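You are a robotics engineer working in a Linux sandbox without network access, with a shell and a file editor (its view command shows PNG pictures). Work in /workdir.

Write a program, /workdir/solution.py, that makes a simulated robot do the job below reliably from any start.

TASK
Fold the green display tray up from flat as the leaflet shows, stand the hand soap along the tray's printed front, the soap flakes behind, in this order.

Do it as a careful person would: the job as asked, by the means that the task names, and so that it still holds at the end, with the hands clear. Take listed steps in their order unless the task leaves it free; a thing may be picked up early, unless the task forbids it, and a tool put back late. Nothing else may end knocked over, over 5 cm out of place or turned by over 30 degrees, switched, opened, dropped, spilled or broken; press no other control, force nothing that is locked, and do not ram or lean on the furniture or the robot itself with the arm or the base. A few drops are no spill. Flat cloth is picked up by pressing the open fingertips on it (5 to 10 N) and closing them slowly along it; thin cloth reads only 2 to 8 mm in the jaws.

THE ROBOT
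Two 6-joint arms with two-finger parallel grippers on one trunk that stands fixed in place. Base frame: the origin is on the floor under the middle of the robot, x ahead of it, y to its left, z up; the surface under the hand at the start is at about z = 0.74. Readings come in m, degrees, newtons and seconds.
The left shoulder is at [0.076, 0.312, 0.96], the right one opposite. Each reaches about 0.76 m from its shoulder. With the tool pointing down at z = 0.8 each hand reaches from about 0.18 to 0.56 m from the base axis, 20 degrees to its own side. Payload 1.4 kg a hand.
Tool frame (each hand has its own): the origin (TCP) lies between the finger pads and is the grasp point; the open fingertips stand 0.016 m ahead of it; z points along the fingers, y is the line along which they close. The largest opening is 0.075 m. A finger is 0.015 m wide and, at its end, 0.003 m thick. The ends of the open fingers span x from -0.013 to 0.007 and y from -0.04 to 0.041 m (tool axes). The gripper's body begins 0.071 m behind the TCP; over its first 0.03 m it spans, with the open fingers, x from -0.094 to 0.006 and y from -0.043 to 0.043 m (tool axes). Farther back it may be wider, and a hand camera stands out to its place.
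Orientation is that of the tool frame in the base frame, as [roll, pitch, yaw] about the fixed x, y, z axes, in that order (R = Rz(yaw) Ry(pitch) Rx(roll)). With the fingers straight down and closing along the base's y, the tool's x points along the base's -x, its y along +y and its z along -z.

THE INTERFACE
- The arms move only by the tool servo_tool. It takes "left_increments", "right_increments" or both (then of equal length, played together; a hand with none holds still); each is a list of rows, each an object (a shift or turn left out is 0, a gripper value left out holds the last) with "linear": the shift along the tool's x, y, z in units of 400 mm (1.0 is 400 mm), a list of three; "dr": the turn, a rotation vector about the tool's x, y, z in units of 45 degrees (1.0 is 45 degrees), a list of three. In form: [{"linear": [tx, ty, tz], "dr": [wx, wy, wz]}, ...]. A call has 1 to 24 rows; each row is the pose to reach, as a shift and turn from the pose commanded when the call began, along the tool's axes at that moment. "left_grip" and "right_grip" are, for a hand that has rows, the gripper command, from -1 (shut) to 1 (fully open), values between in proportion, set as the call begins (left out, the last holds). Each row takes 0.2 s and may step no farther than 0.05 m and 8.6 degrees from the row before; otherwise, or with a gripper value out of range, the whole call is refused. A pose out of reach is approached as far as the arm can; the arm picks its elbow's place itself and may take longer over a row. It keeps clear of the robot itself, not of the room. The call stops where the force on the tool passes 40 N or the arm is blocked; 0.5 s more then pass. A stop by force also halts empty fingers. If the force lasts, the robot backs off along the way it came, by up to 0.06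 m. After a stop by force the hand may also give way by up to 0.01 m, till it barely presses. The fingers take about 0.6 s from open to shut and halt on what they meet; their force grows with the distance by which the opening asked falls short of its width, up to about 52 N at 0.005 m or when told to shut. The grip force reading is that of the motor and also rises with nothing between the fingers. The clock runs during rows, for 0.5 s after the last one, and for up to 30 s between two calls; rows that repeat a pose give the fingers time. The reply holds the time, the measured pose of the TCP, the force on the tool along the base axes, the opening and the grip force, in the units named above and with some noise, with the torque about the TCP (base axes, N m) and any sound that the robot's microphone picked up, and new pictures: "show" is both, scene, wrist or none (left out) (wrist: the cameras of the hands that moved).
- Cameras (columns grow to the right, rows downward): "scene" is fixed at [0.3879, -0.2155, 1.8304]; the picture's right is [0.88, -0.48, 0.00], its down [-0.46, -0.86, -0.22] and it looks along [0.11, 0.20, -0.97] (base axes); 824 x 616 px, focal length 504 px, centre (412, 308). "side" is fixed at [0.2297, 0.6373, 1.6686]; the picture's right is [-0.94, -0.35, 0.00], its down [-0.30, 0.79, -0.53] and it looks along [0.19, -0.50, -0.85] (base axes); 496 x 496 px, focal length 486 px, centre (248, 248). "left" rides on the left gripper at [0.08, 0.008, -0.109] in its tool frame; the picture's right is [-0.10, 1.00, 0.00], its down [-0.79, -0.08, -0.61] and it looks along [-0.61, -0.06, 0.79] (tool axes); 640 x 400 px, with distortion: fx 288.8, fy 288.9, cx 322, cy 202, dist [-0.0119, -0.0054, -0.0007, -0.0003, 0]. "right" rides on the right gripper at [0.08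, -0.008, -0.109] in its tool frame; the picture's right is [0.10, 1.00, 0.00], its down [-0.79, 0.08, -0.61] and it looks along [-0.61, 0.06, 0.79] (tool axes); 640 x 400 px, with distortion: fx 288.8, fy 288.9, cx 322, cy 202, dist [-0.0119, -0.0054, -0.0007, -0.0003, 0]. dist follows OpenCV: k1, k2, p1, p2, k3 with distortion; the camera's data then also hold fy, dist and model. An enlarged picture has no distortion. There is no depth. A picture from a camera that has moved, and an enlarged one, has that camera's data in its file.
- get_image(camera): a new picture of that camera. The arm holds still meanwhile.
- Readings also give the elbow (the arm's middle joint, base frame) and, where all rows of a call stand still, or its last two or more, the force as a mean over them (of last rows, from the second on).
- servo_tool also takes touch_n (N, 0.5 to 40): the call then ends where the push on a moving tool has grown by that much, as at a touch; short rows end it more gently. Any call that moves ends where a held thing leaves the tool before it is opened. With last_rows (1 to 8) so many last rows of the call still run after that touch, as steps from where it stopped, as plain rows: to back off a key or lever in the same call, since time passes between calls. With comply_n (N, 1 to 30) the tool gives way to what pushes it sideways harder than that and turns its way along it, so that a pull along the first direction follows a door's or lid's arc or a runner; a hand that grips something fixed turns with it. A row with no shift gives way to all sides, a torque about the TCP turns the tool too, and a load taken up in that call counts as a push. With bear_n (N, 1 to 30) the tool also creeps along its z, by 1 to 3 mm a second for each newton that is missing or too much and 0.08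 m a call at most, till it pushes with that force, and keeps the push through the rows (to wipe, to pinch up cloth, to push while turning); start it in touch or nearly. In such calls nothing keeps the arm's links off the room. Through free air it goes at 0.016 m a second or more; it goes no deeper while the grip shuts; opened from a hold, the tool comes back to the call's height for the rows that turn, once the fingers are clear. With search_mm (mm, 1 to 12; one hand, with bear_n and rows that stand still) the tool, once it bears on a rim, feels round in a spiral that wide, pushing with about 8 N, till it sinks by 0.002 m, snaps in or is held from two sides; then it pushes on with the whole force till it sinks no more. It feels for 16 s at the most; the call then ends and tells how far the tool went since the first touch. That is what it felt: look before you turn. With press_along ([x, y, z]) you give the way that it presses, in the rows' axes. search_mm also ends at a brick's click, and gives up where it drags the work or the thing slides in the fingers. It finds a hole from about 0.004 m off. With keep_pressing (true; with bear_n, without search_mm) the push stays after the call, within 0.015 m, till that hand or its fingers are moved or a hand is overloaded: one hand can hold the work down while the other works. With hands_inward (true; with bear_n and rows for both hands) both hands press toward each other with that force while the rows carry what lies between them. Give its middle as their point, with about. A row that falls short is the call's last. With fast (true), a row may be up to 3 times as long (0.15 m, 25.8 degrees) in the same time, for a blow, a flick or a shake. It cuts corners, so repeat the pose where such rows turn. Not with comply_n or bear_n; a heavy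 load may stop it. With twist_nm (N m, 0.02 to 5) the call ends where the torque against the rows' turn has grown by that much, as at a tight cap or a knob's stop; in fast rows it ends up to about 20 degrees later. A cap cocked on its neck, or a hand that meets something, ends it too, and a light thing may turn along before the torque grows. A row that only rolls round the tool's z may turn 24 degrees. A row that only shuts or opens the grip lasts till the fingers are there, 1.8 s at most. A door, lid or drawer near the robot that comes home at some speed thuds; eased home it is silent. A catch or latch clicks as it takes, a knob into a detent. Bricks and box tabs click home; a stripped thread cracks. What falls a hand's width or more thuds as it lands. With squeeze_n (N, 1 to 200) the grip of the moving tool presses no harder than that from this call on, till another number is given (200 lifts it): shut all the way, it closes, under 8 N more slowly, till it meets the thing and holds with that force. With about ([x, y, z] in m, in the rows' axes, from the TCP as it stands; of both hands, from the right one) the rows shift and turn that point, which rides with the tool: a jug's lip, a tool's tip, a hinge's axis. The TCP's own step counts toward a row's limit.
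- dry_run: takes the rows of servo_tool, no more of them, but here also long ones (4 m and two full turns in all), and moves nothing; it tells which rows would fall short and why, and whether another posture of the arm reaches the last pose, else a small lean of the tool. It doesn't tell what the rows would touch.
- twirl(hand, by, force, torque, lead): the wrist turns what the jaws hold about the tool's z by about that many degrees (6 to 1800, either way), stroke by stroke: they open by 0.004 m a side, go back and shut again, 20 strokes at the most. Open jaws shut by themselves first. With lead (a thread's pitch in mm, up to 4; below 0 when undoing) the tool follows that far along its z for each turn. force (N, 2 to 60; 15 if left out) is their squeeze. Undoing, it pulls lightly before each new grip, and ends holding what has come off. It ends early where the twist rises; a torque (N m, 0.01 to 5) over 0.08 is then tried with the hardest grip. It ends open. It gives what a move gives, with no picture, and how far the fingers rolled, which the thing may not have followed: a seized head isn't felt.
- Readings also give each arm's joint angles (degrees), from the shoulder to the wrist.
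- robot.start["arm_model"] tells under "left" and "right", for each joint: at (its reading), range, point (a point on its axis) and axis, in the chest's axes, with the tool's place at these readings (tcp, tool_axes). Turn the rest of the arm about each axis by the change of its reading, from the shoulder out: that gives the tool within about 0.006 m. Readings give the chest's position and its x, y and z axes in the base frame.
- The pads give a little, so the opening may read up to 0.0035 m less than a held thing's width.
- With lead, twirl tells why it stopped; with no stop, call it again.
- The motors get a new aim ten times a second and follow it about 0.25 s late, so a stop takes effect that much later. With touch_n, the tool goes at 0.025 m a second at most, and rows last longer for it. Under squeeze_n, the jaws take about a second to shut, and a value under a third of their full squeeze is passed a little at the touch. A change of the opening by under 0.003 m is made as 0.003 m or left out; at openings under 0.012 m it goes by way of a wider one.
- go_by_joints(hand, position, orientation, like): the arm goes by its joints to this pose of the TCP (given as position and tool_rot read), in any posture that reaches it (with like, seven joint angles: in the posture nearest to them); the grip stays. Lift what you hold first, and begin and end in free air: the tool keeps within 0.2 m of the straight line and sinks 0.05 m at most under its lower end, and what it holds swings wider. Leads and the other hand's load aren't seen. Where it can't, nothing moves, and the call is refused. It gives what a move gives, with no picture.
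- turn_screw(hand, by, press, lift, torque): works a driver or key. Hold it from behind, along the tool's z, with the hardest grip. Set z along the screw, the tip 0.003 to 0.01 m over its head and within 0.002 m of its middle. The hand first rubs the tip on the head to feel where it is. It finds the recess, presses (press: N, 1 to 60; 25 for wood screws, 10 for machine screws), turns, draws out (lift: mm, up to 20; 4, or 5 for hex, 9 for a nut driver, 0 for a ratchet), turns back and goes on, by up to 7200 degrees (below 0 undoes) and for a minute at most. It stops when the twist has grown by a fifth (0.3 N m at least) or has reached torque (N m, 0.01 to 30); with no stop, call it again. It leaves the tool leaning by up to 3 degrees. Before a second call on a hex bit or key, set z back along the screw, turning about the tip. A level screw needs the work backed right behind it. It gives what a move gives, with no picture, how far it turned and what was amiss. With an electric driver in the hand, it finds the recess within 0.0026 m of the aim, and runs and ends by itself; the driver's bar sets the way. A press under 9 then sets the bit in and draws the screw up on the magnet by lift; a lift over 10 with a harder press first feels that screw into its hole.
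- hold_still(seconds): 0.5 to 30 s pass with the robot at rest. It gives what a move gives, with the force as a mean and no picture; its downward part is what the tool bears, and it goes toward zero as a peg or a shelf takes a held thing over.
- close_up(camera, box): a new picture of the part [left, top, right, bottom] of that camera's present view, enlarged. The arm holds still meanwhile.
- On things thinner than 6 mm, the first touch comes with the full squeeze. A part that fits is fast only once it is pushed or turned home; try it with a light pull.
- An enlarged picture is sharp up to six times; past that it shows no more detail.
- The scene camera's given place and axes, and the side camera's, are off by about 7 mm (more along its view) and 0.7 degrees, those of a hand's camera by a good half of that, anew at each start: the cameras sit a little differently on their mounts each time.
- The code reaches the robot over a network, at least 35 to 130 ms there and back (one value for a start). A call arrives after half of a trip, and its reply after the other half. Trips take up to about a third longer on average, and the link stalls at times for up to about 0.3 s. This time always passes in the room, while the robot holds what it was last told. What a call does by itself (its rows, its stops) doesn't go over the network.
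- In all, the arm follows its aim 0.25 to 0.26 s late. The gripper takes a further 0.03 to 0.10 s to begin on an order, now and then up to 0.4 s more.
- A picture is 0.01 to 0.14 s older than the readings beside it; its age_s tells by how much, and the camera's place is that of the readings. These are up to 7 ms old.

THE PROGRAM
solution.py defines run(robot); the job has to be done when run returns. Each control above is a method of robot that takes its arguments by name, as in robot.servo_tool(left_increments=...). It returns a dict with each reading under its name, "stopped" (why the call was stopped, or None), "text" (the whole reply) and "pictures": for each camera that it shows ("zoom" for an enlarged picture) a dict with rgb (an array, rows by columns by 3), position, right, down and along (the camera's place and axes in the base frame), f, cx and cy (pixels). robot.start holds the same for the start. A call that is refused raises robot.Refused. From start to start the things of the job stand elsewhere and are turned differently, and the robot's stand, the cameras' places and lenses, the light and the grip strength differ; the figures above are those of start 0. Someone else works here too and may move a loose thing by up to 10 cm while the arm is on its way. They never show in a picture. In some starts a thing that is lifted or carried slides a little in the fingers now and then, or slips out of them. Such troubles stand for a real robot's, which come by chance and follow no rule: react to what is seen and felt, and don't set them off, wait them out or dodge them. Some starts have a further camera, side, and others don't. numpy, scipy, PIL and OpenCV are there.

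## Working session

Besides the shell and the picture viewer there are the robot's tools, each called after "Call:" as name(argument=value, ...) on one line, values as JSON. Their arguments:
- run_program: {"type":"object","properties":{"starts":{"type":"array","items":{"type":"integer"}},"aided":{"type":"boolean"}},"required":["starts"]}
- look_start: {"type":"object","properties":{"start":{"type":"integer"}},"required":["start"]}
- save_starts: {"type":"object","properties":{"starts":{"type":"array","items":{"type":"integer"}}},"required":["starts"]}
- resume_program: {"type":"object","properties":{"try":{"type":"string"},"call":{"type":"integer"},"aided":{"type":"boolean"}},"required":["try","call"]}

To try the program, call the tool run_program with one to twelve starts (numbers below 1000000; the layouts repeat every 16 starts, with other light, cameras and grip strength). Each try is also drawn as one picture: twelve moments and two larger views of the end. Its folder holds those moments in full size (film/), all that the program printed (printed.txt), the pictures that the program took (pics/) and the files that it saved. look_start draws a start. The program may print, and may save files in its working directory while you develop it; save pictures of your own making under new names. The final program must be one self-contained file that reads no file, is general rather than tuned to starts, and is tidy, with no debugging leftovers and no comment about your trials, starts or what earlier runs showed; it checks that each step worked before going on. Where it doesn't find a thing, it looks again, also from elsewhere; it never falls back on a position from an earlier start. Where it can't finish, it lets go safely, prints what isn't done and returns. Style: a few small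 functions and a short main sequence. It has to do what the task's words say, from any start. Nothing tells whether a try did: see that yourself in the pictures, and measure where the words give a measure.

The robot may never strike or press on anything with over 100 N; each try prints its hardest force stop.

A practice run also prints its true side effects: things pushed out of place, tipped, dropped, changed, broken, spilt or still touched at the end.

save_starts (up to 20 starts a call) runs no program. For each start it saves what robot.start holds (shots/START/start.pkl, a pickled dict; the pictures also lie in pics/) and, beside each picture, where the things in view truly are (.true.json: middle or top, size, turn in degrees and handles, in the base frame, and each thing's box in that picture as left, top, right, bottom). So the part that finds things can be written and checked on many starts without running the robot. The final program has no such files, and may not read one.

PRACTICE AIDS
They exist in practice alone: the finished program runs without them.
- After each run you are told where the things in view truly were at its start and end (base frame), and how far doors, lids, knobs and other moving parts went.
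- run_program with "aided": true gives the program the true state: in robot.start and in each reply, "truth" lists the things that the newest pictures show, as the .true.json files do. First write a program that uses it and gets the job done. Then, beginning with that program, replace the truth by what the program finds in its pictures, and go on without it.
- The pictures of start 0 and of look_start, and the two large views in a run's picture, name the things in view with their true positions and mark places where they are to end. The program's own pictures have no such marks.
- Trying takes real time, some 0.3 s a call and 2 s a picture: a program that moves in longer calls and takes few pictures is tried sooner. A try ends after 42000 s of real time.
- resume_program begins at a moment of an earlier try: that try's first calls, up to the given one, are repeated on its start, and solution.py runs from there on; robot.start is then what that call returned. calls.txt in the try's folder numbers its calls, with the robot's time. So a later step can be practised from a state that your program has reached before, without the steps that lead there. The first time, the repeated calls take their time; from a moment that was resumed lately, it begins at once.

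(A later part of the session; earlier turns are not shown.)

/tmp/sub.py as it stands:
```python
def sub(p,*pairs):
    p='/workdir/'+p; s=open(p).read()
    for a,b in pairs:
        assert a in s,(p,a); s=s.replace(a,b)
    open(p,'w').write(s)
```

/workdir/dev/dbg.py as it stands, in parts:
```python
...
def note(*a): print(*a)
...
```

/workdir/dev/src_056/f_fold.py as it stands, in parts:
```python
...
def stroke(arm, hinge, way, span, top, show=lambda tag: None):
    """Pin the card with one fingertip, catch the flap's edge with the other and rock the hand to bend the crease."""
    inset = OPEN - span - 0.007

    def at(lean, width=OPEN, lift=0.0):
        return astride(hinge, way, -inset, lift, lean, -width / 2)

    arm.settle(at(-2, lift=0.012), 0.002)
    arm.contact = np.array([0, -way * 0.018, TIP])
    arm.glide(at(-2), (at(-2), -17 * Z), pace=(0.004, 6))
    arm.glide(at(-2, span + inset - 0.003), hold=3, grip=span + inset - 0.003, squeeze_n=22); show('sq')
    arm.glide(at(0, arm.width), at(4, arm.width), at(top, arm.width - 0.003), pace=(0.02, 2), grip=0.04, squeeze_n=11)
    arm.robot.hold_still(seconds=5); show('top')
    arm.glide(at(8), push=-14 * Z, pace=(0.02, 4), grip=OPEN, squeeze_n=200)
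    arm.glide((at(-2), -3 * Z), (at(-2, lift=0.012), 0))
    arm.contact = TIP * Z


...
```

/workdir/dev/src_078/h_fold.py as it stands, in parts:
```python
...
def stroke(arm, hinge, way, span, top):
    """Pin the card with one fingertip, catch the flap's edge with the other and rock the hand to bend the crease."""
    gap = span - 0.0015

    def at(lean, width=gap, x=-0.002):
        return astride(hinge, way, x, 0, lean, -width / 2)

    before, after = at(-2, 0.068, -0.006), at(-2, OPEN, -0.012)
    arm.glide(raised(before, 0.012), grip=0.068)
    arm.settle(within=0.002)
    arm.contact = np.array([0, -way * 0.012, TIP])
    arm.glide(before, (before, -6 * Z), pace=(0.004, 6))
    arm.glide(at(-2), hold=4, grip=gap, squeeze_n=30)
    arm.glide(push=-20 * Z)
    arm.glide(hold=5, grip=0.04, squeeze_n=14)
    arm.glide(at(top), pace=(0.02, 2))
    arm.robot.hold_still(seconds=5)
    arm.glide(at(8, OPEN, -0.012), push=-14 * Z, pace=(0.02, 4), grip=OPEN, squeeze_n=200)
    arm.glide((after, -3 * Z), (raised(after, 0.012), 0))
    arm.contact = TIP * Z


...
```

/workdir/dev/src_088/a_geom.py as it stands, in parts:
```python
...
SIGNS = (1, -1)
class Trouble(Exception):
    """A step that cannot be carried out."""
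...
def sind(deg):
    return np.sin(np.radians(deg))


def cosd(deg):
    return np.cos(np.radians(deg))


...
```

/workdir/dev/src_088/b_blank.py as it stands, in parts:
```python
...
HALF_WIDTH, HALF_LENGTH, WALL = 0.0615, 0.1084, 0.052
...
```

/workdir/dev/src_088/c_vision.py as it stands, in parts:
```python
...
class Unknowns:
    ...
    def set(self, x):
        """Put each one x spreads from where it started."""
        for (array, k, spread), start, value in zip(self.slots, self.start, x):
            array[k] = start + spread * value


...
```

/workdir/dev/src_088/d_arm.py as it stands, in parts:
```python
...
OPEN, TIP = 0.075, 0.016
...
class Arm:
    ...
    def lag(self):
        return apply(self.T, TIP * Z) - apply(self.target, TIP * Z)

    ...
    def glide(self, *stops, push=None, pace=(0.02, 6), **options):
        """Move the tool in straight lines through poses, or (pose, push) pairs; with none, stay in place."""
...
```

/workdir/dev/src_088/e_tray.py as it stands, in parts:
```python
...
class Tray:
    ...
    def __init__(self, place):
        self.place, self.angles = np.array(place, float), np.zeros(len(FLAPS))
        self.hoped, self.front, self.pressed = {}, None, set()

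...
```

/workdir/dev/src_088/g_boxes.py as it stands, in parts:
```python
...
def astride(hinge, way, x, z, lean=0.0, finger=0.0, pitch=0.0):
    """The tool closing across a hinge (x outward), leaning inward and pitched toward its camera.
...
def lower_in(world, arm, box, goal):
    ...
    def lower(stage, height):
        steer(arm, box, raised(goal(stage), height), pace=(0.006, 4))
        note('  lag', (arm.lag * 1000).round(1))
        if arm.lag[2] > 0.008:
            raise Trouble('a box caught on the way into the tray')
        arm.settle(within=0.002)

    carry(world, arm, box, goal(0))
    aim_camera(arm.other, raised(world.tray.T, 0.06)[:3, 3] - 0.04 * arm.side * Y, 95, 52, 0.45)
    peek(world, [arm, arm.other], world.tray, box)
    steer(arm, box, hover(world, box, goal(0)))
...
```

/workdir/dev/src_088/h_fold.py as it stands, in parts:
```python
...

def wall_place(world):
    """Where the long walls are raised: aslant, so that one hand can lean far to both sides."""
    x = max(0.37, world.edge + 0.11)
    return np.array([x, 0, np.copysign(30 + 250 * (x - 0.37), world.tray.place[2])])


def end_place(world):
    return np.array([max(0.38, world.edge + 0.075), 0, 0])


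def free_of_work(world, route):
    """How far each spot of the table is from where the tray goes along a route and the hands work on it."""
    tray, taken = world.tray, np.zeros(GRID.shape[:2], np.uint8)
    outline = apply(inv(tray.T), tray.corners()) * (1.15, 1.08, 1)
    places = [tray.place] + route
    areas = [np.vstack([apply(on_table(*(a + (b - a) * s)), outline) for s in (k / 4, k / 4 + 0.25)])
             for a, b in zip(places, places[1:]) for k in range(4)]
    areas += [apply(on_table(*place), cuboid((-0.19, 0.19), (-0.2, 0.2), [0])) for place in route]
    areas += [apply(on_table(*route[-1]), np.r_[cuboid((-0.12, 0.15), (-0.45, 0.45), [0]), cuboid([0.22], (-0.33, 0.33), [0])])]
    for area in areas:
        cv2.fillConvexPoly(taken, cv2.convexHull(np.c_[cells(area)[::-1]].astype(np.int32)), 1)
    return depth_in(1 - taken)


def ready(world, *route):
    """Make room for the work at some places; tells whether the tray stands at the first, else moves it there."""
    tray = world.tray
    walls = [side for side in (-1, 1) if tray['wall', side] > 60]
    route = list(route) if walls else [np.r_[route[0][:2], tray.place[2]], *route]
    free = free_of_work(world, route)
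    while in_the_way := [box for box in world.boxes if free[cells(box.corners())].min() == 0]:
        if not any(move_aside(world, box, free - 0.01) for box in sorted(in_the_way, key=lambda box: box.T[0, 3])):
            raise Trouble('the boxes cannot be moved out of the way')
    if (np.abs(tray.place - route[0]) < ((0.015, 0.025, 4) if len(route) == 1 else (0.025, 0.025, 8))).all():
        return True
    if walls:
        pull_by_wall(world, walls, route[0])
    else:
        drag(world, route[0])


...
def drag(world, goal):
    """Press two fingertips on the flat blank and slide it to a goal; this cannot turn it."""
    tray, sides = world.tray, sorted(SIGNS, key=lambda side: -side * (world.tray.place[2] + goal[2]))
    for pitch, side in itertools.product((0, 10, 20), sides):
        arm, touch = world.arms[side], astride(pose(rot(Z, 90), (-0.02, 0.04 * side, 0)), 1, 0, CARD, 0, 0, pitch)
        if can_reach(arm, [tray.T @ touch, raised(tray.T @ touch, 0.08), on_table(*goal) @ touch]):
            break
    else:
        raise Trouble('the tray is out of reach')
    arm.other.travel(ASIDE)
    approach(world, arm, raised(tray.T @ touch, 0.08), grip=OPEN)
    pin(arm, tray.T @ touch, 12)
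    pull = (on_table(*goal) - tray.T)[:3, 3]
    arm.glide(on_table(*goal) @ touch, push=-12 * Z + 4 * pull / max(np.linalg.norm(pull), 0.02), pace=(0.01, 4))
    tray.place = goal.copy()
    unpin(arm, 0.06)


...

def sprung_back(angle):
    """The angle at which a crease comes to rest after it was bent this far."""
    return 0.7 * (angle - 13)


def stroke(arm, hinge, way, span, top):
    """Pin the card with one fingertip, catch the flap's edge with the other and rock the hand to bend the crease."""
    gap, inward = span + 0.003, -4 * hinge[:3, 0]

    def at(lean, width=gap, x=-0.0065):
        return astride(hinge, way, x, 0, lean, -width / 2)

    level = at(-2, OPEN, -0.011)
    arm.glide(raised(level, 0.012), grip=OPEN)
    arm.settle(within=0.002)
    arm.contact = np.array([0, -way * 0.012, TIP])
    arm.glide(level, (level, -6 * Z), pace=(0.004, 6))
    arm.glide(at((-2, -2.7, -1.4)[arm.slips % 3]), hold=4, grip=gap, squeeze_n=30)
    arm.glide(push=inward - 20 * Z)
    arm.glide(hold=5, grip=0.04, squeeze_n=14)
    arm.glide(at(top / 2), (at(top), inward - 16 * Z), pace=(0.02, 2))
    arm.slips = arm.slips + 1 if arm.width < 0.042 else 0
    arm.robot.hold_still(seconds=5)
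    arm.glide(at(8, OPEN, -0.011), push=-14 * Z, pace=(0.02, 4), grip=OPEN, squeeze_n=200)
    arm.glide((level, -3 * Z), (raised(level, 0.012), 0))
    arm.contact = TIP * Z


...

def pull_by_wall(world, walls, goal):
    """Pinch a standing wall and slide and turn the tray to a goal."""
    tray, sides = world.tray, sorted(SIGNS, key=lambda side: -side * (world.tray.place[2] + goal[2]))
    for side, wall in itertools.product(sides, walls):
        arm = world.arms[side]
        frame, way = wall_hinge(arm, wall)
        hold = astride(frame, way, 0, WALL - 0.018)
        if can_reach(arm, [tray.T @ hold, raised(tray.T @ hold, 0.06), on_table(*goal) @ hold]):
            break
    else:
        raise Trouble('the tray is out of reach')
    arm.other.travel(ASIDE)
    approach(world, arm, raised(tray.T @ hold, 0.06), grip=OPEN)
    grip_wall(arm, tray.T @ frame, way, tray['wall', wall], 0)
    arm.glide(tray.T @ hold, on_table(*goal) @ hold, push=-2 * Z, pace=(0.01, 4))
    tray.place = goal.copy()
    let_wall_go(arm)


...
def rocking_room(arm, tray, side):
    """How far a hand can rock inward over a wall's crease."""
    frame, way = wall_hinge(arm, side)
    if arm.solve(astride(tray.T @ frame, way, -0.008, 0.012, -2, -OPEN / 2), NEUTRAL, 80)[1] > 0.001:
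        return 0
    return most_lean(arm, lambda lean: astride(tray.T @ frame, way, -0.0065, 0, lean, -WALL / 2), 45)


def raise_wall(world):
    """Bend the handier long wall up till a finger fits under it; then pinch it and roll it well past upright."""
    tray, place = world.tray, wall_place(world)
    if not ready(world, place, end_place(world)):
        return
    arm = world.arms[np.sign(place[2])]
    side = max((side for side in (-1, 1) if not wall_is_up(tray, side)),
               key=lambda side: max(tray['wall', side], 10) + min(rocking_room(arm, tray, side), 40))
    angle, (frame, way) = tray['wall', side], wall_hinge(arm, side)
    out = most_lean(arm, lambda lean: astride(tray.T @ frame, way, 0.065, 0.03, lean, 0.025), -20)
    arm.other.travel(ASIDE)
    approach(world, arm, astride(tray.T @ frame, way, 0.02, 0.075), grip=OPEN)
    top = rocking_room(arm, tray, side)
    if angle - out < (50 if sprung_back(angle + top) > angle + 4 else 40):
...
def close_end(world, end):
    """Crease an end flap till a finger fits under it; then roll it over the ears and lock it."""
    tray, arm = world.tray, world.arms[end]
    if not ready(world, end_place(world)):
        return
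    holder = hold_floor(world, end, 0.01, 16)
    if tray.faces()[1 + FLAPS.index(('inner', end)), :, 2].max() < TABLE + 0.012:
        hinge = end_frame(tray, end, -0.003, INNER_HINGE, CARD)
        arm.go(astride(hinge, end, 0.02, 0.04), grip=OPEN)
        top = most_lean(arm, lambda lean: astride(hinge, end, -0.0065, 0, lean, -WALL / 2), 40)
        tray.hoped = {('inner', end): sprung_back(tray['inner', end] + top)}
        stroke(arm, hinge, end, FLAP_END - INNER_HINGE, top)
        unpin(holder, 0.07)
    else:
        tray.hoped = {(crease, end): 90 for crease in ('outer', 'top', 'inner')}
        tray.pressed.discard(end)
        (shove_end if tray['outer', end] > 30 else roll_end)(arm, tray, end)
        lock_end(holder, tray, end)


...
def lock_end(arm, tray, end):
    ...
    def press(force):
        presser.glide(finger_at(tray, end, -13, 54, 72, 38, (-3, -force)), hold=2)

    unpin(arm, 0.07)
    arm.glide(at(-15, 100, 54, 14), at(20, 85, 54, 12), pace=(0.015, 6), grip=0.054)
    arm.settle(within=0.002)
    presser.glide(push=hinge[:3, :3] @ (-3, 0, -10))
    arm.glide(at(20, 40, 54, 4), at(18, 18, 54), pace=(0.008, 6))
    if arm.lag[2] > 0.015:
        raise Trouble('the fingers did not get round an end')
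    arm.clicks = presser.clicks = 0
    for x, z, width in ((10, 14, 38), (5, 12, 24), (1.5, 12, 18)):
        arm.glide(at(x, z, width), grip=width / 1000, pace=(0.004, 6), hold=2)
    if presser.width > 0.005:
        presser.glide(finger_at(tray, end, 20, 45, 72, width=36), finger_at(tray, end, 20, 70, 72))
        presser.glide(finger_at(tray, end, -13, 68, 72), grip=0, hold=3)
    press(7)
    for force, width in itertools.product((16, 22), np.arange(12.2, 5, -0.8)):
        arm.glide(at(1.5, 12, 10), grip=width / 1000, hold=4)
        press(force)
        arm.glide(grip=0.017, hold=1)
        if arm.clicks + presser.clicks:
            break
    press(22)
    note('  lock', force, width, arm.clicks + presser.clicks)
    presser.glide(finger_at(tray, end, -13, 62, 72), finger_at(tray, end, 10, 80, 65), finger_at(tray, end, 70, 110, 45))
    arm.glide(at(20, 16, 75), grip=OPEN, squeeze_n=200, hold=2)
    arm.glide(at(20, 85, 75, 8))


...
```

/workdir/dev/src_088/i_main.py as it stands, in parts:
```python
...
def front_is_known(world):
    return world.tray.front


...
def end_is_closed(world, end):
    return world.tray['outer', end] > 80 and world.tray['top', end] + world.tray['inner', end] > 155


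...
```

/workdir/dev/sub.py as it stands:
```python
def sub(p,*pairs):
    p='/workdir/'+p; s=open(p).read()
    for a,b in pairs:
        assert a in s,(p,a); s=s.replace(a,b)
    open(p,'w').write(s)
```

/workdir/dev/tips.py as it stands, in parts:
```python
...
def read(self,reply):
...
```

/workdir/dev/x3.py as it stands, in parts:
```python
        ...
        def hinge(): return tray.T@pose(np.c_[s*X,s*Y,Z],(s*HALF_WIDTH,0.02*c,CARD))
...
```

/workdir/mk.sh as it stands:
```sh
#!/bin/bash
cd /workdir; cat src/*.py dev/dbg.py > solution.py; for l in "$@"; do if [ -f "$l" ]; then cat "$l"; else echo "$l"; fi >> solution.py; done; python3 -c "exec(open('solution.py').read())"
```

```bash
cd /workdir && python3 - <<'EOF'
exec(open('dev/sub.py').read())
sub('src/h_fold.py',
('''def wall_place(world):
    """Where the long walls are raised: aslant, so that one hand can lean far to both sides."""
    x = max(0.37, world.edge + 0.11)
    return np.array([x, 0, np.copysign(30 + 250 * (x - 0.37), world.tray.place[2])])
''','''def wall_place(world, yaw):
    """Where a long wall is raised with the tray turned so: near, but with both creases well on the table."""
    return np.array([max(0.37, world.edge + 0.022 + HALF_WIDTH * cosd(yaw) + 0.06 * abs(sind(yaw))), 0, yaw])
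'''),
('''    tray = world.tray
    walls = [side for side in (-1, 1) if tray['wall', side] > 60]
    route = list(route) if walls else [np.r_[route[0][:2], tray.place[2]], *route]
    free = free_of_work(world, route)
''','''    tray, free = world.tray, free_of_work(world, route)
'''),
("    places = [tray.place] + route\n","    places = [tray.place, *route]\n"),
('''    if (np.abs(tray.place - route[0]) < ((0.015, 0.025, 4) if len(route) == 1 else (0.025, 0.025, 8))).all():
        return True
    if walls:
        pull_by_wall(world, walls, route[0])
''','''    if (np.abs(tray.place - route[0]) < ((0.015, 0.025, 4) if len(route) == 1 else (0.02, 0.025, 8))).all():
        return True
    if standing_walls(tray):
        pull_by_wall(world, route[0])
'''),
('''def ready(world, *route):''','''def standing_walls(tray):
    return [side for side in (-1, 1) if tray['wall', side] > 60]


def ready(world, *route):'''),
("def pull_by_wall(world, walls, goal):","def pull_by_wall(world, goal):"),
("itertools.product(sides, walls):","itertools.product(sides, standing_walls(tray)):"),
("push=-12 * Z + 4 * pull","push=-12 * Z + 5.5 * pull"),
('''    tray, place = world.tray, wall_place(world)
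    if not ready(world, place, end_place(world)):
        return
''','''    tray = world.tray
    place = wall_place(world, np.copysign(30 + 250 * max(world.edge - 0.26, 0), tray.place[2]))  # aslant, for room to lean
    first = [] if standing_walls(tray) else [wall_place(world, tray.place[2])]
    if not ready(world, *first, place, end_place(world)):
        return
'''),
('''    gap, inward = span + 0.003, -4 * hinge[:3, 0]

    def at(lean, width=gap, x=-0.0065):
        return astride(hinge, way, x, 0, lean, -width / 2)

    level = at(-2, OPEN, -0.011)
''','''    gap, inward = span + 0.005, -4 * hinge[:3, 0]

    def at(lean, width=gap, x=PIN):
        return astride(hinge, way, x, 0, lean, -width / 2)

    level = at(-2, OPEN, -0.012)
'''),
("    arm.contact = np.array([0, -way * 0.012, TIP])","    arm.contact = np.array([0, -way * 0.018, TIP])"),
('''    arm.glide(push=inward - 20 * Z)
    arm.glide(hold=5, grip=0.04, squeeze_n=14)
    arm.glide(at(top / 2), (at(top), inward - 16 * Z), pace=(0.02, 2))
''','''    arm.glide(push=inward - 26 * Z)
    arm.glide(hold=5, grip=0.04, squeeze_n=17)
    arm.glide(at(top / 4), (at(top / 2), inward - 22 * Z), (at(top), inward - 18 * Z), pace=(0.02, 2))
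'''),
("arm.glide(at(8, OPEN, -0.011)","arm.glide(at(8, OPEN, -0.012)"),
("astride(tray.T @ frame, way, -0.008, 0.012, -2, -OPEN / 2)","astride(tray.T @ frame, way, -0.009, 0.012, -2, -OPEN / 2)"),
("astride(tray.T @ frame, way, -0.0065, 0, lean, -WALL / 2), 45)","astride(tray.T @ frame, way, PIN, 0, lean, -WALL / 2), 45)"),
("astride(hinge, end, -0.0065, 0, lean, -WALL / 2), 40)","astride(hinge, end, PIN, 0, lean, -WALL / 2), 40)"),
('''def sprung_back(angle):''','''PIN = -0.0085   # how far outward of a crease the card is pinned while that crease is bent


def sprung_back(angle):'''),
)
EOF
for s in 45 32 19; do grep -A1 -B12 'did not get round an end' runs/088_start$s/log.txt | cut -c1-200; echo; done; cat dev/tips.py
```

```text
  ear 0.0085
[410] 1124s 0.386,0.002,1 err -2,-9,-0.9 W+82/83 W-83/82 E++89/88 E-+87/88
== fold the right ears in
  pk 421 l 0.93 tip 1,0,0 T -2,-1,0
  ear 0.0074
  ear 0.0067
[438] 1184s 0.386,0.004,1 err -2,-7,-1.3 W+83/83 W-83/82 E++89/88 E-+87/88 E+-94/88 E--87/87
== roll the left end over
  pk 449 r 0.96 tip 1,-1,0 T -2,0,0
[463] 1245s 0.387,0.002,0 err -1,-8,-0.6 W+74/73 W-82/82 E++88/88 E-+87/88 I+17/15 E+-94/88 E--87/87
== roll the left end over
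  pk 475 r 0.95 tip 1,-1,-1 T -2,1,0
Trouble: the fingers did not get round an end
[491] 1300s 0.390,-0.007,-4 err -1,-9,-1.5 W+75/76 W-82/82 E++88/88 E-+87/88 O+52/52 T+19/27 I+52/42 E+-93/88 E--87/86

  ear 0.0083
[585] 1476s 0.415,-0.007,0 err -5,3,0.3 W+83/84 W-83/83 E++95/87 E-+85/87
== fold the right ears in
  pk 596 l 0.91 tip 2,0,0 T -2,1,0
  ear 0.0073
  ear 0.0069
[612] 1537s 0.414,-0.005,-1 err -5,4,0.4 W+83/84 W-83/83 E++95/87 E-+85/87 E+-91/88 E--88/87
== roll the left end over
  pk 623 r 0.94 tip 2,-1,0 T -2,2,0
[638] 1604s 0.414,-0.006,-1 err -5,4,1.1 W+76/76 W-83/83 E++94/87 E-+85/87 I+12/15 E+-91/88 E--88/87
== roll the left end over
  pk 649 r 0.94 tip 2,-1,0 T -2,3,0
Trouble: the fingers did not get round an end
[667] 1662s 0.420,-0.022,-5 err -5,3,1.0 W+76/77 W-83/83 E++92/87 E-+85/88 O+48/49 T+27/32 I+46/39 E+-91/87 E--88/86

  ear 0.0078
[463] 1230s 0.384,-0.000,0 err -8,-2,0.3 W+83/84 W-82/82 E++87/87 E-+88/87
== fold the right ears in
  pk 474 l 0.89 tip 2,0,1 T -1,-4,0
  ear 0.0073
  ear 0.0081
[491] 1291s 0.385,0.001,-0 err -8,-2,-0.2 W+84/84 W-82/82 E++87/87 E-+88/87 E+-94/87 E--86/86
== roll the left end over
  pk 502 r 0.95 tip 0,-1,-1 T -2,-1,0
[522] 1359s 0.385,-0.001,-1 err -8,-2,-0.5 W+75/74 W-82/82 E++87/87 E-+88/87 I+17/14 E+-93/87 E--86/86
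== roll the left end over
  pk 534 r 0.95 tip 1,-1,-1 T -3,0,0
Trouble: the fingers did not get round an end
[553] 1417s 0.389,-0.017,-4 err -8,-4,-0.3 W+75/76 W-82/82 E++87/87 E-+88/87 O+50/50 T+22/30 I+47/40 E+-93/87 E--86/86

# python3 dev/tips.py run pre a b : fingertips in the tray frame at each call, with the true angles
exec(open('/workdir/dev/replay.py').read())
run_,pre,a_,b_=sys.argv[1],*map(int,sys.argv[2:5])
_read=Arm.read
def read(self,reply):
    _read(self,reply)
    n=WORLD.robot.n
    if a_<=n<=b_:
        P=inv(WORLD.tray.T)@self.T; Q=inv(WORLD.tray.T)@self.target
        f=lambda P,w:' '.join('['+ints(1000*apply(P,(0,s*w/2,TIP)))+']' for s in (SIGNS if w>0.001 else (1,)))
        T=true_tray(WORLD); s=''
        if T: s=ints((T.place-WORLD.tray.place)*(1000,1000,1))+' '+' '.join('%s%.0f'%(short(k),T[k]) for k in FLAPS if abs(T[k])>2 and k[0]!='ear')
        print('   ',n,self.name[0],f(P,self.width),'w %.1f'%(1000*self.width),'lag',ints(1000*self.lag),'F',ints(self.force),'g %.0f'%reply[self.name+'_gripper_force'],'|',s,(reply['stopped'] or '')[:50],*[l[:40] for l in reply['text'].splitlines() if 'heard' in l])
Arm.read=read
replay(run_,pre,b_)
```

```bash
cd /workdir && python3 dev/tips.py 088_start45 463 475 489 | cut -c1-200; python3 dev/tips.py 088_start45 491 503 526 | cut -c1-200; grep -A6 '^\[491' runs/088_start45/log.txt | cut -c1-200
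```

```text
[463] 1s 0.387,0.002,0 err -1,-8,-0.6 W+74/73 W-82/82 E++88/88 E-+87/88 I+17/15 E+-94/88 E--87/87
== roll the left end over
  pk 475 r 0.95 tip 1,-1,-1 T -2,1,0
    476 r [-20,-11,19] w 0.0 lag 0,-1,1 F 0,-1,2 g 39 | 3,7,1 W+73 W-82 I+15 
    477 r [-23,-13,-2] w 0.0 lag -3,-3,-5 F 3,0,20 g 40 | 3,7,1 W+73 W-82 I+15 
    478 l [-4,234,28] w 0.0 lag -4,-3,-2 F 0,0,2 g 40 | 3,7,1 W+73 W-82 I+15 
    479 l [-3,236,28] w 0.0 lag -3,-1,-2 F -3,-3,0 g 39 | 3,7,1 W+73 W-82 I+15 
    480 l [0,236,29] w 0.0 lag 0,-1,-1 F -4,-2,1 g 40 | 3,7,1 W+73 W-82 I+15 
    481 l [-1,209,4] w 0.0 lag -1,-2,1 F 3,5,-2 g 39 | 3,7,1 W+73 W-82 I+19 
    482 l [39,110,84] w 0.0 lag 1,-1,8 F -7,-1,4 g 39 | 3,7,1 W+73 W-82 O+75 T+7 I+29 
    483 l [37,88,52] w 0.0 lag -1,-8,-2 F -6,-1,16 g 39 | 3,7,1 W+73 W-82 O+91 T+47 I+47 
    484 r [-19,-9,75] w 0.0 lag 1,1,2 F 0,-1,-2 g 39 | 3,7,1 W+74 W-82 O+92 T+48 I+46 
    485 r [-20,128,85] [-20,75,74] w 54.3 lag 0,-1,0 F -4,-8,0 g 0 | 3,7,1 W+74 W-82 O+92 T+50 I+44 
    486 l [38,87,54] w 0.0 lag 0,-8,0 F -4,-1,11 g 40 | 3,7,1 W+75 W-82 O+92 T+51 I+43 
    487 r [-10,119,36] [-10,65,38] w 54.5 lag 10,-8,19 F -3,-8,7 g 0 | 3,7,1 W+75 W-82 O+92 T+35 I+87 
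Trouble: the fingers did not get round an end
    488 r [-8,128,36] [-8,54,40] w 74.3 lag 2,0,0 F 2,-1,-4 g 0 | 3,7,1 W+76 W-82 O+91 T+44 I+67 
    489 r [-35,132,84] [-35,58,88] w 74.3 lag -2,2,-1 F 1,1,-4 g 0 | 0,9,0 W+76 W-82 O+91 T+46 I+53 
stop 490
[491] 1s 0.390,-0.007,-4 err -1,-9,-1.5 W+75/76 W-82/82 E++88/88 E-+87/88 O+52/52 T+19/27 I+52/42 E+-93/88 E--87/86
== roll the left end over
  pk 502 r 0.93 tip 0,-1,0 T -1,1,0
    503 r [-84,-59,63] [-34,-59,62] w 50.4 lag -3,1,-4 F 1,2,2 g 0 | 2,8,2 W+76 W-82 O+52 T+27 I+42 
    504 r [-82,-61,65] [-32,-61,65] w 50.4 lag -1,-1,-1 F -1,1,-3 g 0 | 2,8,2 W+76 W-82 O+52 T+27 I+42 
    505 r [-80,-58,38] [-29,-58,38] w 50.4 lag 2,2,1 F 0,0,3 g 0 | 2,8,2 W+76 W-82 O+52 T+27 I+42 
    506 r [-69,-59,38] [-58,-59,38] w 10.3 lag 2,1,2 F 6,6,-2 g 0 | 9,8,3 W+76 W-80 O+52 T+27 I+42 
    507 r [-63,-58,38] [-61,-58,38] w 2.3 lag 4,2,2 F 5,4,0 g 43 | 4,7,1 W+76 W-89 O+52 T+27 I+42 
    508 r [-61,-58,38] [-59,-58,38] w 2.3 lag 6,1,1 F 5,4,0 g 43 | 3,10,5 W+76 W-88 O+52 T+27 I+42 
    509 r [-77,-57,39] [-27,-59,41] w 49.9 lag 4,1,2 F -1,0,-3 g 0 | 12,4,0 W+76 W-83 O+52 T+27 I+42 
    510 r [-78,-58,82] [-28,-59,84] w 49.9 lag 4,1,5 F 0,0,-3 g 0 | 12,4,0 W+76 W-83 O+52 T+27 I+42 
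    511 r [-72,-213,235] [2,-227,236] w 75.0 lag 1,0,5 F 3,1,2 g 0 | 12,4,0 W+76 W-83 O+52 T+27 I+42 
    512 l [-21,431,224] [-49,361,232] w 75.0 lag 0,180,3 F 6,3,2 g 0 | 12,4,0 W+76 W-83 O+52 T+27 I+42 
    513 l [5,223,231] [-69,210,230] w 75.0 lag 3,0,6 F 6,0,3 g 0 | 12,4,0 W+76 W-83 O+52 T+27 I+42 
[510] 2s 0.390,-0.006,-1 err -2,-10,-1.4 W+75/76 W-83/83 E++88/88 E-+87/88 O+51/52 T+19/27 I+52/42 E+-94/88 E--87/86
== roll the left end over
    517 l [-128,541,221] [-104,470,229] w 75.0 lag 144,-105,5 F -4,-4,-4 g 0 | 2,10,1 W+76 W-83 O+52 T+27 I+42 
    518 l [-301,615,223] [-228,598,223] w 75.0 lag -2,-1,3 F -1,-7,-2 g 0 | 2,10,1 W+76 W-83 O+52 T+27 I+42 
    519 r [-23,-12,90] w 0.0 lag -3,-2,0 F 1,0,3 g 39 | 2,10,1 W+76 W-83 O+52 T+27 I+42 
    520 r [-20,-9,90] w 0.0 lag 0,1,0 F 1,-1,2 g 40 | 2,10,1 W+76 W-83 O+52 T+27 I+42 
  pk 521 r 0.98 tip 1,-1,0 T -1,2,0
    522 r [-19,-10,19] w 0.0 lag 1,0,1 F 1,-1,3 g 39 | 3,7,1 W+76 W-83 O+52 T+27 I+42 
    523 r [-23,-12,-2] w 0.0 lag -3,-2,-5 F 2,0,19 g 39 | 3,7,1 W+76 W-83 O+52 T+27 I+42 
    524 l [35,203,38] [35,182,67] w 35.9 lag -3,0,3 F 0,0,2 g 0 | 3,7,1 W+76 W-83 O+52 T+27 I+42 
    525 l [38,203,36] [38,183,66] w 35.9 lag 0,0,1 F 1,0,2 g 0 | 3,7,1 W+76 W-83 O+52 T+27 I+42 
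    526 l [38,109,36] [37,95,69] w 36.1 lag -1,-1,-1 F 8,5,-4 g 1 | 3,7,1 W+76 W-83 O+86 T+27 I+42 
stop 527
[491] 1300s 0.390,-0.007,-4 err -1,-9,-1.5 W+75/76 W-82/82 E++88/88 E-+87/88 O+52/52 T+19/27 I+52/42 E+-93/88 E--87/86
== roll the left end over
  pk 502 r 0.93 tip 0,-1,0 T -1,1,0
[510] 1327s 0.390,-0.006,-1 err -2,-10,-1.4 W+75/76 W-83/83 E++88/88 E-+87/88 O+51/52 T+19/27 I+52/42 E+-94/88 E--87/86
== roll the left end over
  pk 521 r 0.98 tip 1,-1,0 T -1,2,0
STOP stopped in row 4 (right hand): the held thing left the tool; the commanded pose is now the measured one
```

```bash
cd /workdir && python3 dev/tips.py 088_start45 613 633 641 | cut -c1-200;  python3 dev/tips.py 088_start45 510 527 536 | cut -c1-200; python3 dev/tips.py 088_start32 638 659 663 | cut -c1-200;  python3 dev/tips.py 088_start19 522 544 549 | cut -c1-200
```

```text
[613] 1s 0.386,-0.012,-0 err -1,-9,-1.4 W+87/87 W-88/88 E++88/90 E-+87/90 O+92/90 T+90/92 I+90/87 E+-93/88 E--87/86 I-20/18
== roll the right end over
  pk 625 l 0.90 tip 1,1,0 T -2,-1,0
    633 r [-5,-206,3] w 0.0 lag -5,5,0 F 5,-4,-4 g 35 | 4,10,1 W+87 W-88 O+90 T+92 I+87 I-19 
    634 r [41,-110,82] w 0.0 lag 3,1,6 F -8,0,3 g 35 | 4,10,1 W+87 W-88 O+90 T+92 I+87 O-76 T-7 I-29 
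    635 r [37,-88,48] w 0.0 lag -1,7,-6 F -2,0,15 g 35 | 4,10,1 W+87 W-88 O+90 T+92 I+87 O-88 T-91 I-21 
    636 l [-21,11,72] w 0.0 lag -1,1,-1 F 0,0,-3 g 38 | 4,10,1 W+87 W-88 O+90 T+92 I+87 O-88 T-98 I-21 
    637 l [-21,-73,71] [-22,-126,82] w 54.3 lag -1,2,-3 F -3,8,1 g 0 | 4,10,1 W+87 W-88 O+90 T+92 I+87 O-88 T-98 I-21 
    638 l [-20,-76,73] [-20,-129,84] w 54.3 lag 0,-1,-1 F -4,7,1 g 0 | 4,10,1 W+87 W-88 O+90 T+92 I+87 O-88 T-98 I-21 
    639 r [37,-88,49] w 0.0 lag 0,7,-5 F -6,2,10 g 35 | 4,10,1 W+87 W-88 O+90 T+92 I+87 O-88 T-98 I-21 
    640 l [-17,-68,20] [-17,-123,20] w 54.5 lag 3,4,2 F -1,8,2 g 0 | 4,10,1 W+88 W-88 O+90 T+92 I+87 O-88 T-98 I-37 
    641 l [-17,-76,16] [-17,-115,15] w 39.1 lag 3,4,2 F 1,1,4 g 1 | 3,10,1 W+88 W-88 O+90 T+92 I+87 O-88 T-98 I-47 
stop 642
[510] 0s 0.390,-0.006,-1 err -2,-10,-1.4 W+75/76 W-83/83 E++88/88 E-+87/88 O+51/52 T+19/27 I+52/42 E+-94/88 E--87/86
== roll the left end over
  pk 521 r 0.98 tip 1,-1,0 T -1,2,0
    527 l [38,109,15] [38,95,50] w 37.3 lag 0,-1,-6 F -4,2,14 g 7 | 3,7,1 W+76 W-83 O+85 T+41 I+72 
    528 r [-19,-9,76] w 0.0 lag 1,1,3 F -1,-2,-3 g 39 | 3,7,1 W+76 W-83 O+85 T+42 I+73 
    529 r [-20,129,87] [-20,77,76] w 53.8 lag 0,1,2 F -4,-8,0 g 0 | 3,7,1 W+76 W-83 O+85 T+43 I+73 
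    530 r [-18,127,85] [-18,75,74] w 53.8 lag 2,-1,0 F -5,-7,1 g 0 | 3,7,1 W+76 W-83 O+85 T+43 I+73 
    531 r [-20,129,85] [-20,76,74] w 53.8 lag 0,1,0 F -3,-8,0 g 0 | 3,7,1 W+76 W-83 O+85 T+43 I+73 
    532 l [38,109,15] [38,94,50] w 37.3 lag 0,-1,-6 F -7,0,12 g 7 | 3,7,1 W+76 W-83 O+85 T+43 I+73 
    533 r [-19,119,17] [-19,65,19] w 54.1 lag 1,-7,0 F -3,-8,1 g 1 | 3,7,0 W+77 W-83 O+87 T+41 I+87 
    534 r [-20,113,16] [-20,74,17] w 39.1 lag 0,-6,2 F 0,0,4 g 10 | 3,7,0 W+78 W-83 O+89 T+34 I+109 
    535 r [-20,113,16] [-19,84,16] w 28.8 lag 0,-3,4 F -4,-9,4 g 38 | 2,7,0 W+79 W-82 O+90 T+37 I+118 
    536 r [-19,110,16] [-19,88,16] w 21.9 lag 1,-2,4 F 1,2,4 g 27 | 4,6,1 W+80 W-83 O+90 T+47 I+116 
stop 537
[638] 1s 0.414,-0.006,-1 err -5,4,1.1 W+76/76 W-83/83 E++94/87 E-+85/87 I+12/15 E+-91/88 E--88/87
== roll the left end over
  pk 649 r 0.94 tip 2,-1,0 T -2,3,0
    659 r [-19,131,91] [-19,78,79] w 53.8 lag 1,3,6 F -3,-7,0 g 0 | 6,-7,-1 W+76 W-83 O+88 T+57 I+42 
    660 r [-18,130,88] [-18,78,77] w 53.8 lag 2,2,3 F -5,-6,0 g 0 | 6,-7,-1 W+76 W-83 O+88 T+57 I+41 
    661 r [-22,129,85] [-22,76,73] w 53.8 lag -2,0,0 F 0,0,2 g 0 | 6,-7,-1 W+76 W-83 O+88 T+58 I+41 
    662 l [39,87,53] w 0.0 lag 1,-8,-1 F 2,1,10 g 40 | 6,-7,-1 W+76 W-83 O+88 T+58 I+41 
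    663 r [-10,122,35] [-10,68,36] w 53.8 lag 10,-5,17 F -6,-8,5 g 1 | 6,-7,-1 W+77 W-83 O+88 T+46 I+81 
Trouble: the fingers did not get round an end
stop 664
[522] 1s 0.385,-0.001,-1 err -8,-2,-0.5 W+75/74 W-82/82 E++87/87 E-+88/87 I+17/14 E+-93/87 E--86/86
== roll the left end over
  pk 534 r 0.95 tip 1,-1,-1 T -3,0,0
    544 r [-21,128,88] [-21,76,77] w 53.8 lag -1,0,3 F -4,-8,0 g 0 | 10,2,1 W+75 W-82 O+89 T+54 I+44 
    545 r [-19,130,87] [-19,77,75] w 53.8 lag 1,2,2 F -4,-5,0 g 0 | 10,2,1 W+75 W-82 O+89 T+54 I+43 
    546 r [-22,128,83] [-22,75,72] w 53.8 lag -2,0,-2 F 1,0,2 g 0 | 10,2,1 W+75 W-82 O+89 T+55 I+43 
    547 r [-19,128,85] [-19,76,74] w 53.8 lag 1,0,0 F -4,-8,1 g 0 | 10,2,1 W+76 W-82 O+89 T+55 I+42 
    548 l [37,88,51] w 0.0 lag -1,-8,-3 F -1,-1,10 g 36 | 10,2,1 W+76 W-82 O+89 T+55 I+42 
    549 r [-12,120,35] [-12,67,37] w 53.8 lag 8,-6,18 F -3,-8,6 g 0 | 10,2,1 W+76 W-82 O+90 T+42 I+84 
Trouble: the fingers did not get round an end
stop 550
```

```bash
cd /workdir && python3 - <<'EOF'
exec(open('dev/sub.py').read())
sub('src/h_fold.py',
("""    if arm.lag[2] > 0.015:
        raise Trouble('the fingers did not get round an end')
    arm.clicks = presser.clicks = 0
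    for x, z, width in ((10, 14, 38), (5, 12, 24), (1.5, 12, 18)):
        arm.glide(at(x, z, width), grip=width / 1000, pace=(0.004, 6), hold=2)
""","""    arm.clicks = presser.clicks = 0
    for x, z, width in ((10, 14, 38), (5, 12, 24), (1.5, 12, 18)):
        note('  pinch', (1000 * arm.lag).round())
        if arm.lag[2] > 0.028:
            raise Trouble('the fingers did not get round an end')
        arm.glide(at(x, z, width), grip=width / 1000, pace=(0.004, 6), hold=2)
"""))
EOF
./mk.sh "RESUME='088_start45/pre463'" "MAXN=530"
```

```text
(no output)
```

Call:
resume_program(try="088_start45", call=463, aided=true)

```text
start 45: the program ran to its end; ended at 1446 s after 135 calls; force stops 0; side effects: none; picture: runs/092_start45/film.png
truly, at the start (base frame, m): green display tray middle [0.462, 0.059, 0.741], turned -24.0 degrees; hand soap box middle [0.631, 0.325, 0.78], turned 54.0 degrees; hand soap box middle [0.399, 0.346, 0.78], turned -80.0 degrees; hand soap box middle [0.516, 0.289, 0.78], turned -154.0 degrees; soap flakes box middle [0.387, -0.251, 0.802], turned 140.0 degrees; soap flakes box middle [0.711, -0.387, 0.802], turned 78.0 degrees; green display tray front wall middle [0.426, -0.022, 0.741], turned to 0.0 degrees (shut 90.0, open 0.0); green display tray left front ear middle [0.306, 0.034, 0.741], turned to 0.0 degrees (shut 90.0, open 0.0); green display tray left outer wall middle [0.339, 0.114, 0.741], turned to 0.0 degrees (shut 90.0, open 0.0); green display tray left wall top middle [0.311, 0.126, 0.741], turned to -0.0 degrees (shut 90.0, open 0.0); green display tray right front ear middle [0.547, -0.074, 0.741], turned to 0.0 degrees (shut 90.0, open 0.0); green display tray left inner wall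 middle [0.285, 0.138, 0.741], turned to -0.0 degrees (shut 90.0, open 0.0); green display tray right outer wall middle [0.585, 0.003, 0.741], turned to 0.0 degrees (shut 90.0, open 0.0); green display tray left back ear middle [0.377, 0.192, 0.741], turned to 0.0 degrees (shut 90.0, open 0.0); green display tray back wall middle [0.498, 0.139, 0.741], turned to 0.0 degrees (shut 90.0, open 0.0); green display tray right wall top middle [0.612, -0.009, 0.741], turned to 0.0 degrees (shut 90.0, open 0.0)
truly, at the end (base frame, m): green display tray middle [0.383, 0.016, 0.741], turned -83.0 degrees; hand soap box middle [0.589, 0.447, 0.78], turned 15.0 degrees; hand soap box middle [0.396, 0.526, 0.78], turned -147.0 degrees; hand soap box middle [0.502, 0.516, 0.78], turned -154.0 degrees; soap flakes box middle [0.401, -0.525, 0.802], turned 145.0 degrees; soap flakes box middle [0.711, -0.387, 0.802], turned 78.0 degrees; green display tray left wall top middle [0.37, 0.121, 0.794], turned to 93.4 degrees (shut 90.0, open 0.0); green display tray left front ear middle [0.335, 0.116, 0.768], turned to 89.5 degrees (shut 90.0, open 0.0); green display tray left inner wall middle [0.371, 0.117, 0.768], turned to 85.8 degrees (shut 90.0, open 0.0); green display tray left outer wall middle [0.37, 0.124, 0.768], turned to 89.5 degrees (shut 90.0, open 0.0); green display tray left back ear middle [0.405, 0.125, 0.768], turned to 89.5 degrees (shut 90.0, open 0.0); green display tray front wall middle [0.321, 0.009, 0.768], turned to 87.8 degrees (shut 90.0, open 0.0); green display tray back wall middle [0.445, 0.024, 0.768], turned to 87.9 degrees (shut 90.0, open 0.0); green display tray right front ear middle [0.361, -0.094, 0.768], turned to 86.4 degrees (shut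 90.0, open 0.0); green display tray right back ear middle [0.431, -0.085, 0.768], turned to 87.8 degrees (shut 90.0, open 0.0); green display tray right outer wall middle [0.399, -0.118, 0.742], turned to 0.0 degrees (shut 90.0, open 0.0)
truly, parts that move: green display tray front wall turns from 90 (shut) to 0 (open) degrees: 0 at the start, 0 to 138.3 on the way, 87.8 at the end; green display tray left front ear turns from 90 (shut) to 0 (open) degrees: 0 at the start, -5.1 to 172 on the way, 89.5 at the end; green display tray left outer wall turns from 90 (shut) to 0 (open) degrees: 0 at the start, -0.1 to 92.2 on the way, 89.5 at the end; green display tray left wall top turns from 90 (shut) to 0 (open) degrees: -0 at the start, -1.6 to 95.1 on the way, 93.4 at the end; green display tray right front ear turns from 90 (shut) to 0 (open) degrees: 0 at the start, -5.1 to 172 on the way, 86.4 at the end; green display tray left inner wall turns from 90 (shut) to 0 (open) degrees: -0 at the start, -0 to 118.6 on the way, 85.8 at the end; green display tray right outer wall turns from 90 (shut) to 0 (open) degrees: 0 at the start, 0 to 0.6 on the way, 0 at the end; green display tray left back ear turns from 90 (shut) to 0 (open) degrees: 0 at the start, -6.7 to 172 on the way, 89.5 at the end
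Not done: cut off by the development cap
```

```bash
cd /workdir; cat runs/092_start45/log.txt | cut -c1-200; python3 dev/tips.py 092_start45 463 484 512 2>&1 | tail -3; ls runs/092_start45/*.pkl
```

```text
[463] 942s 0.387,0.002,0 err -1,-8,-0.7 W+74/73 W-83/82 E++88/88 E-+87/88 I+17/15 E+-94/88 E--87/87
== roll the left end over
  pk 475 r 0.96 tip 1,-1,0 T -2,1,0
  pinch [10. -5. 26.]
STOP stopped in row 3 (right hand): the held thing left the tool; the commanded pose is now the measured one
  pinch [12. -1. 24.]
  pinch [12.  2. 26.]
STOP stopped in row 1 (right hand): the held thing left the tool; the commanded pose is now the measured one
  lock 16 9.799999999999997 2
  tracked [0.72 0.9  0.61]
[509] 1040s 0.383,0.006,2 err -2,-10,-1.3 W+85/88 W-88/88 E++88/90 E-+87/90 O+96/90 T+46/95 I+54/85 E+-94/88 E--87/86
== roll the left end over
  pk 520 r 0.90 tip 1,-1,0 T -1,2,0
  pinch [-0. -1.  1.]
  pinch [2. 3. 4.]
  pinch [1. 2. 3.]
STOP stopped in row 1 (right hand): the held thing left the tool; the commanded pose is now the measured one
  lock 22 5.799999999999994 0
Not done: cut off by the development cap
    511 r [-75,-212,232] [-1,-225,233] w 74.7 lag -1,1,2 F 6,2,2 g 0 | 0,13,3 W+88 W-88 O+90 T+95 I+85 
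    512 l [4,222,229] [-70,209,227] w 75.0 lag 1,-1,3 F 6,2,3 g 0 | 0,13,3 W+88 W-88 O+90 T+95 I+85 
stop 513
runs/092_start45/pre463.pkl
runs/092_start45/pre509.pkl
runs/092_start45/replies.pkl
```

```bash
cd /workdir && python3 - <<'EOF'
exec(open('dev/sub.py').read())
sub('src/h_fold.py',
("""    arm.clicks = presser.clicks = 0
    for x, z, width in ((10, 14, 38), (5, 12, 24), (1.5, 12, 18)):
        note('  pinch', (1000 * arm.lag).round())
        if arm.lag[2] > 0.028:
            raise Trouble('the fingers did not get round an end')
""","""    if arm.lag[2] > 0.008:
        arm.glide((arm.target, -10 * Z), (arm.target, 0))
    note('  pinch', (1000 * arm.lag).round())
    if arm.lag[2] > 0.028:
        raise Trouble('the fingers did not get round an end')
    for x, z, width in ((10, 14, 38), (5, 12, 24), (1.5, 12, 18)):
"""),
("""    press(22)
    note('  lock', force, width, arm.clicks + presser.clicks)
""","""    press(22)
    tray.clicks[end] = arm.clicks + presser.clicks
    note('  lock', force, round(width, 1), tray.clicks[end])
"""),
("""        tray.hoped = {(crease, end): 90 for crease in ('outer', 'top', 'inner')}
        tray.pressed.discard(end)
""","""        tray.hoped = {(crease, end): 90 for crease in ('outer', 'top', 'inner')}
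        tray.hoped |= {flap: 89 for side in SIGNS for flap in (('wall', side), ('ear', side, end))}
        tray.pressed.discard(end)
        arm.clicks = holder.clicks = 0
"""))
sub('src/e_tray.py',("self.hoped, self.front, self.pressed = {}, None, set()","self.hoped, self.front, self.clicks, self.pressed = {}, None, {}, set()"))
sub('src/i_main.py',("""    return world.tray['outer', end] > 80 and world.tray['top', end] + world.tray['inner', end] > 155
""","""    \"\"\"Whether an end's outer wall has stayed upright since its tabs were heard, or its inner wall seen, to go down.\"\"\"
    tray = world.tray
    return (end in tray.clicks and tray['outer', end] > 80
            and (tray.clicks[end] or tray['top', end] + tray['inner', end] > 155))
"""))
sub('src/h_fold.py',("        tray.pressed.discard(end)\n","        tray.pressed.discard(end)\n        tray.clicks.pop(end, None)\n"))
sub('dev/dbg.py',("    return w\n","    w.tray.__dict__.setdefault('clicks',{e:2 for e in SIGNS if w.tray['outer',e]>80})\n    return w\n"))
EOF
grep -n "def close_end" -A24 src/h_fold.py; grep -v '^  box' runs/088_start19/log.txt | sed -n '1,22p;/^\[801/,$p' | cut -c1-210
```

```text
260:def close_end(world, end):
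261-    """Crease an end flap till a finger fits under it; then roll it over the ears and lock it."""
262-    tray, arm = world.tray, world.arms[end]
263-    if not ready(world, end_place(world)):
264-        return
265-    holder = hold_floor(world, end, 0.01, 16)
266-    if tray.faces()[1 + FLAPS.index(('inner', end)), :, 2].max() < TABLE + 0.012:
267-        hinge = end_frame(tray, end, -0.003, INNER_HINGE, CARD)
268-        arm.go(astride(hinge, end, 0.02, 0.04), grip=OPEN)
269-        top = most_lean(arm, lambda lean: astride(hinge, end, PIN, 0, lean, -WALL / 2), 40)
270-        tray.hoped = {('inner', end): sprung_back(tray['inner', end] + top)}
271-        stroke(arm, hinge, end, FLAP_END - INNER_HINGE, top)
272-        unpin(holder, 0.07)
273-    else:
274-        tray.hoped = {(crease, end): 90 for crease in ('outer', 'top', 'inner')}
275-        tray.hoped |= {flap: 89 for side in SIGNS for flap in (('wall', side), ('ear', side, end))}
276-        tray.pressed.discard(end)
277-        tray.clicks.pop(end, None)
278-        arm.clicks = holder.clicks = 0
279-        (shove_end if tray['outer', end] > 30 else roll_end)(arm, tray, end)
280-        lock_end(holder, tray, end)
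281-
282-
283-def finger_at(tray, end, x, z, lean, across=38, push=(0, 0), width=0):
284-    """A hand leaning outward with its lower fingertip at millimetres from an end's lower crease, and its push."""
calibrated 0.99 [ 1.1  1.  -0.2  1.7  1.1  1.2] [-0.6  0.7  0.4  2.6  0.1 -3. ]
edge 0.240 s[0.32 0.12] s[0.4  0.24] s[0.49 0.31] f[ 0.54 -0.45] f[ 0.32 -0.48]
[38] 115s 0.442,-0.142,-38 err -11,-6,-0.4
== raise the long walls
  aside flakes [ 0.3209 -0.4773] [ 0.32  -0.535]
  pk 47 r 1.00 tip 1,1,1 f -4,0,0,0,0,-2
  grip 90 0 0 0.0549
  pk 55 r 0.88 tip 0,0,0 f -3,0,2,0,1,0
  aside soap [0.3214 0.1214] [0.605 0.425]
  pk 62 l 0.88 tip 0,0,0 s 0,0,0,0,0,0
  grip 90 30 0 0.0518
  pk 68 l 0.33 tip 0,0,0 s 0,0,0,0,0,0
  aside soap [0.4035 0.2369] [0.65  0.335]
  pk 74 l 0.33 tip 0,0,0 s 0,0,0,0,0,0
  grip 90 30 0 0.0524
  pk 82 l 0.33 tip 0,0,0 s 0,0,0,0,0,0
  aside soap [0.4859 0.3108] [0.655 0.235]
  pk 88 l 0.33 tip 0,0,0 s 0,0,0,0,0,0
  grip -90 30 0 0.0521
  pk 95 l 0.33 tip 0,0,0 s 0,0,0,0,0,0
  aside flakes [ 0.5418 -0.4484] [ 0.455 -0.515]
  pk 103 r 1.00 tip 0,1,2 f 2,-1,0,0,0,-1
[801] 1865s 0.387,-0.008,-0 err -9,-2,-0.1 W+90/89 W-89/90 E++86/90 E-+87/90 O+91/90 T+89/92 I+90/87 E+-93/90 E--83/90 O-92/90 T-90/95 I-90/84 s[-6.9 -5.4  0.  -0.1]
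== stand soap box 2 in the tray
  aside soap [0.65  0.335] [0.465 0.25 ]
  pk 810 l 0.97 tip 0,0,0 s 0,0,0,0,0,0
  grip 90 30 0 0.0
Trouble: a box was not gripped squarely
  there soap [0.65  0.335] 0.10546875 64
[820] 1929s 0.388,-0.008,-0 err -8,-2,-0.2 W+90/89 W-90/90 E++86/90 E-+87/90 O+91/90 T+89/92 I+90/87 E+-93/90 E--83/90 O-93/90 T-90/95 I-90/84 s[-6.7 -5.6  0.  -0.2]
== stand soap box 2 in the tray
  aside soap [0.574  0.3617] [0.465 0.25 ]
  pk 850 l 0.32 tip 0,0,0 s 0,0,0,0,0,0
  grip 90 45 0 0.0529
  pk 858 l 0.32 tip 0,0,0 s 0,0,0,0,0,0
[861] 1966s 0.387,-0.008,-0 err -9,-2,-0.1 W+90/89 W-90/90 E++86/90 E-+87/90 O+91/90 T+89/92 I+90/87 E+-93/90 E--83/90 O-93/90 T-90/95 I-90/84 s[-7.6 -5.5  0.  -0.1]
== stand soap box 2 in the tray
  pk 871 l 0.99 tip 0,0,0 s 0,0,0,0,0,0
  grip 90 15 0 0.0526
  pk 881 l 0.98 tip 1,-2,0 T 0,1,0 s -2,0,4,-1,0,-1
  lag [-0.9 -0.   1.7]
  lag [-1.2  2.3 -1.4]
  pk 887 l 0.99 tip 1,-1,0 T 0,0,0 s -1,1,0,0,0,0
  lag [-0.3  2.5 -1.4]
  lag [-2.2  0.1 -0.6]
[900] 2023s 0.388,-0.010,-0 err -8,-2,-0.2 W+90/89 W-90/90 E++86/90 E-+87/90 O+90/90 T+89/92 I+90/87 E+-93/90 E--83/90 O-93/90 T-90/95 I-90/84 s[-6.3 -4.3  0.  -1.2] s[-8.1 -5.1  0.  -1.2]
== stand soap box 3 in the tray
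  aside soap [0.605 0.425] [0.465 0.25 ]
  pk 909 l 0.17 tip 0,0,0 s 0,0,0,0,0,0
Trouble: the soap is not where it was
[913] 2080s 0.388,-0.010,-0 err -8,-2,-0.1 W+90/89 W-90/90 E++87/90 E-+87/90 O+91/90 T+89/92 I+90/87 E+-93/90 E--83/90 O-93/90 T-90/95 I-90/84 s[-6.  -4.4  0.  -1.1] s[-7.9 -5.2  0.  -1.1]
== stand soap box 3 in the tray
Not done: cut off by the development cap
```

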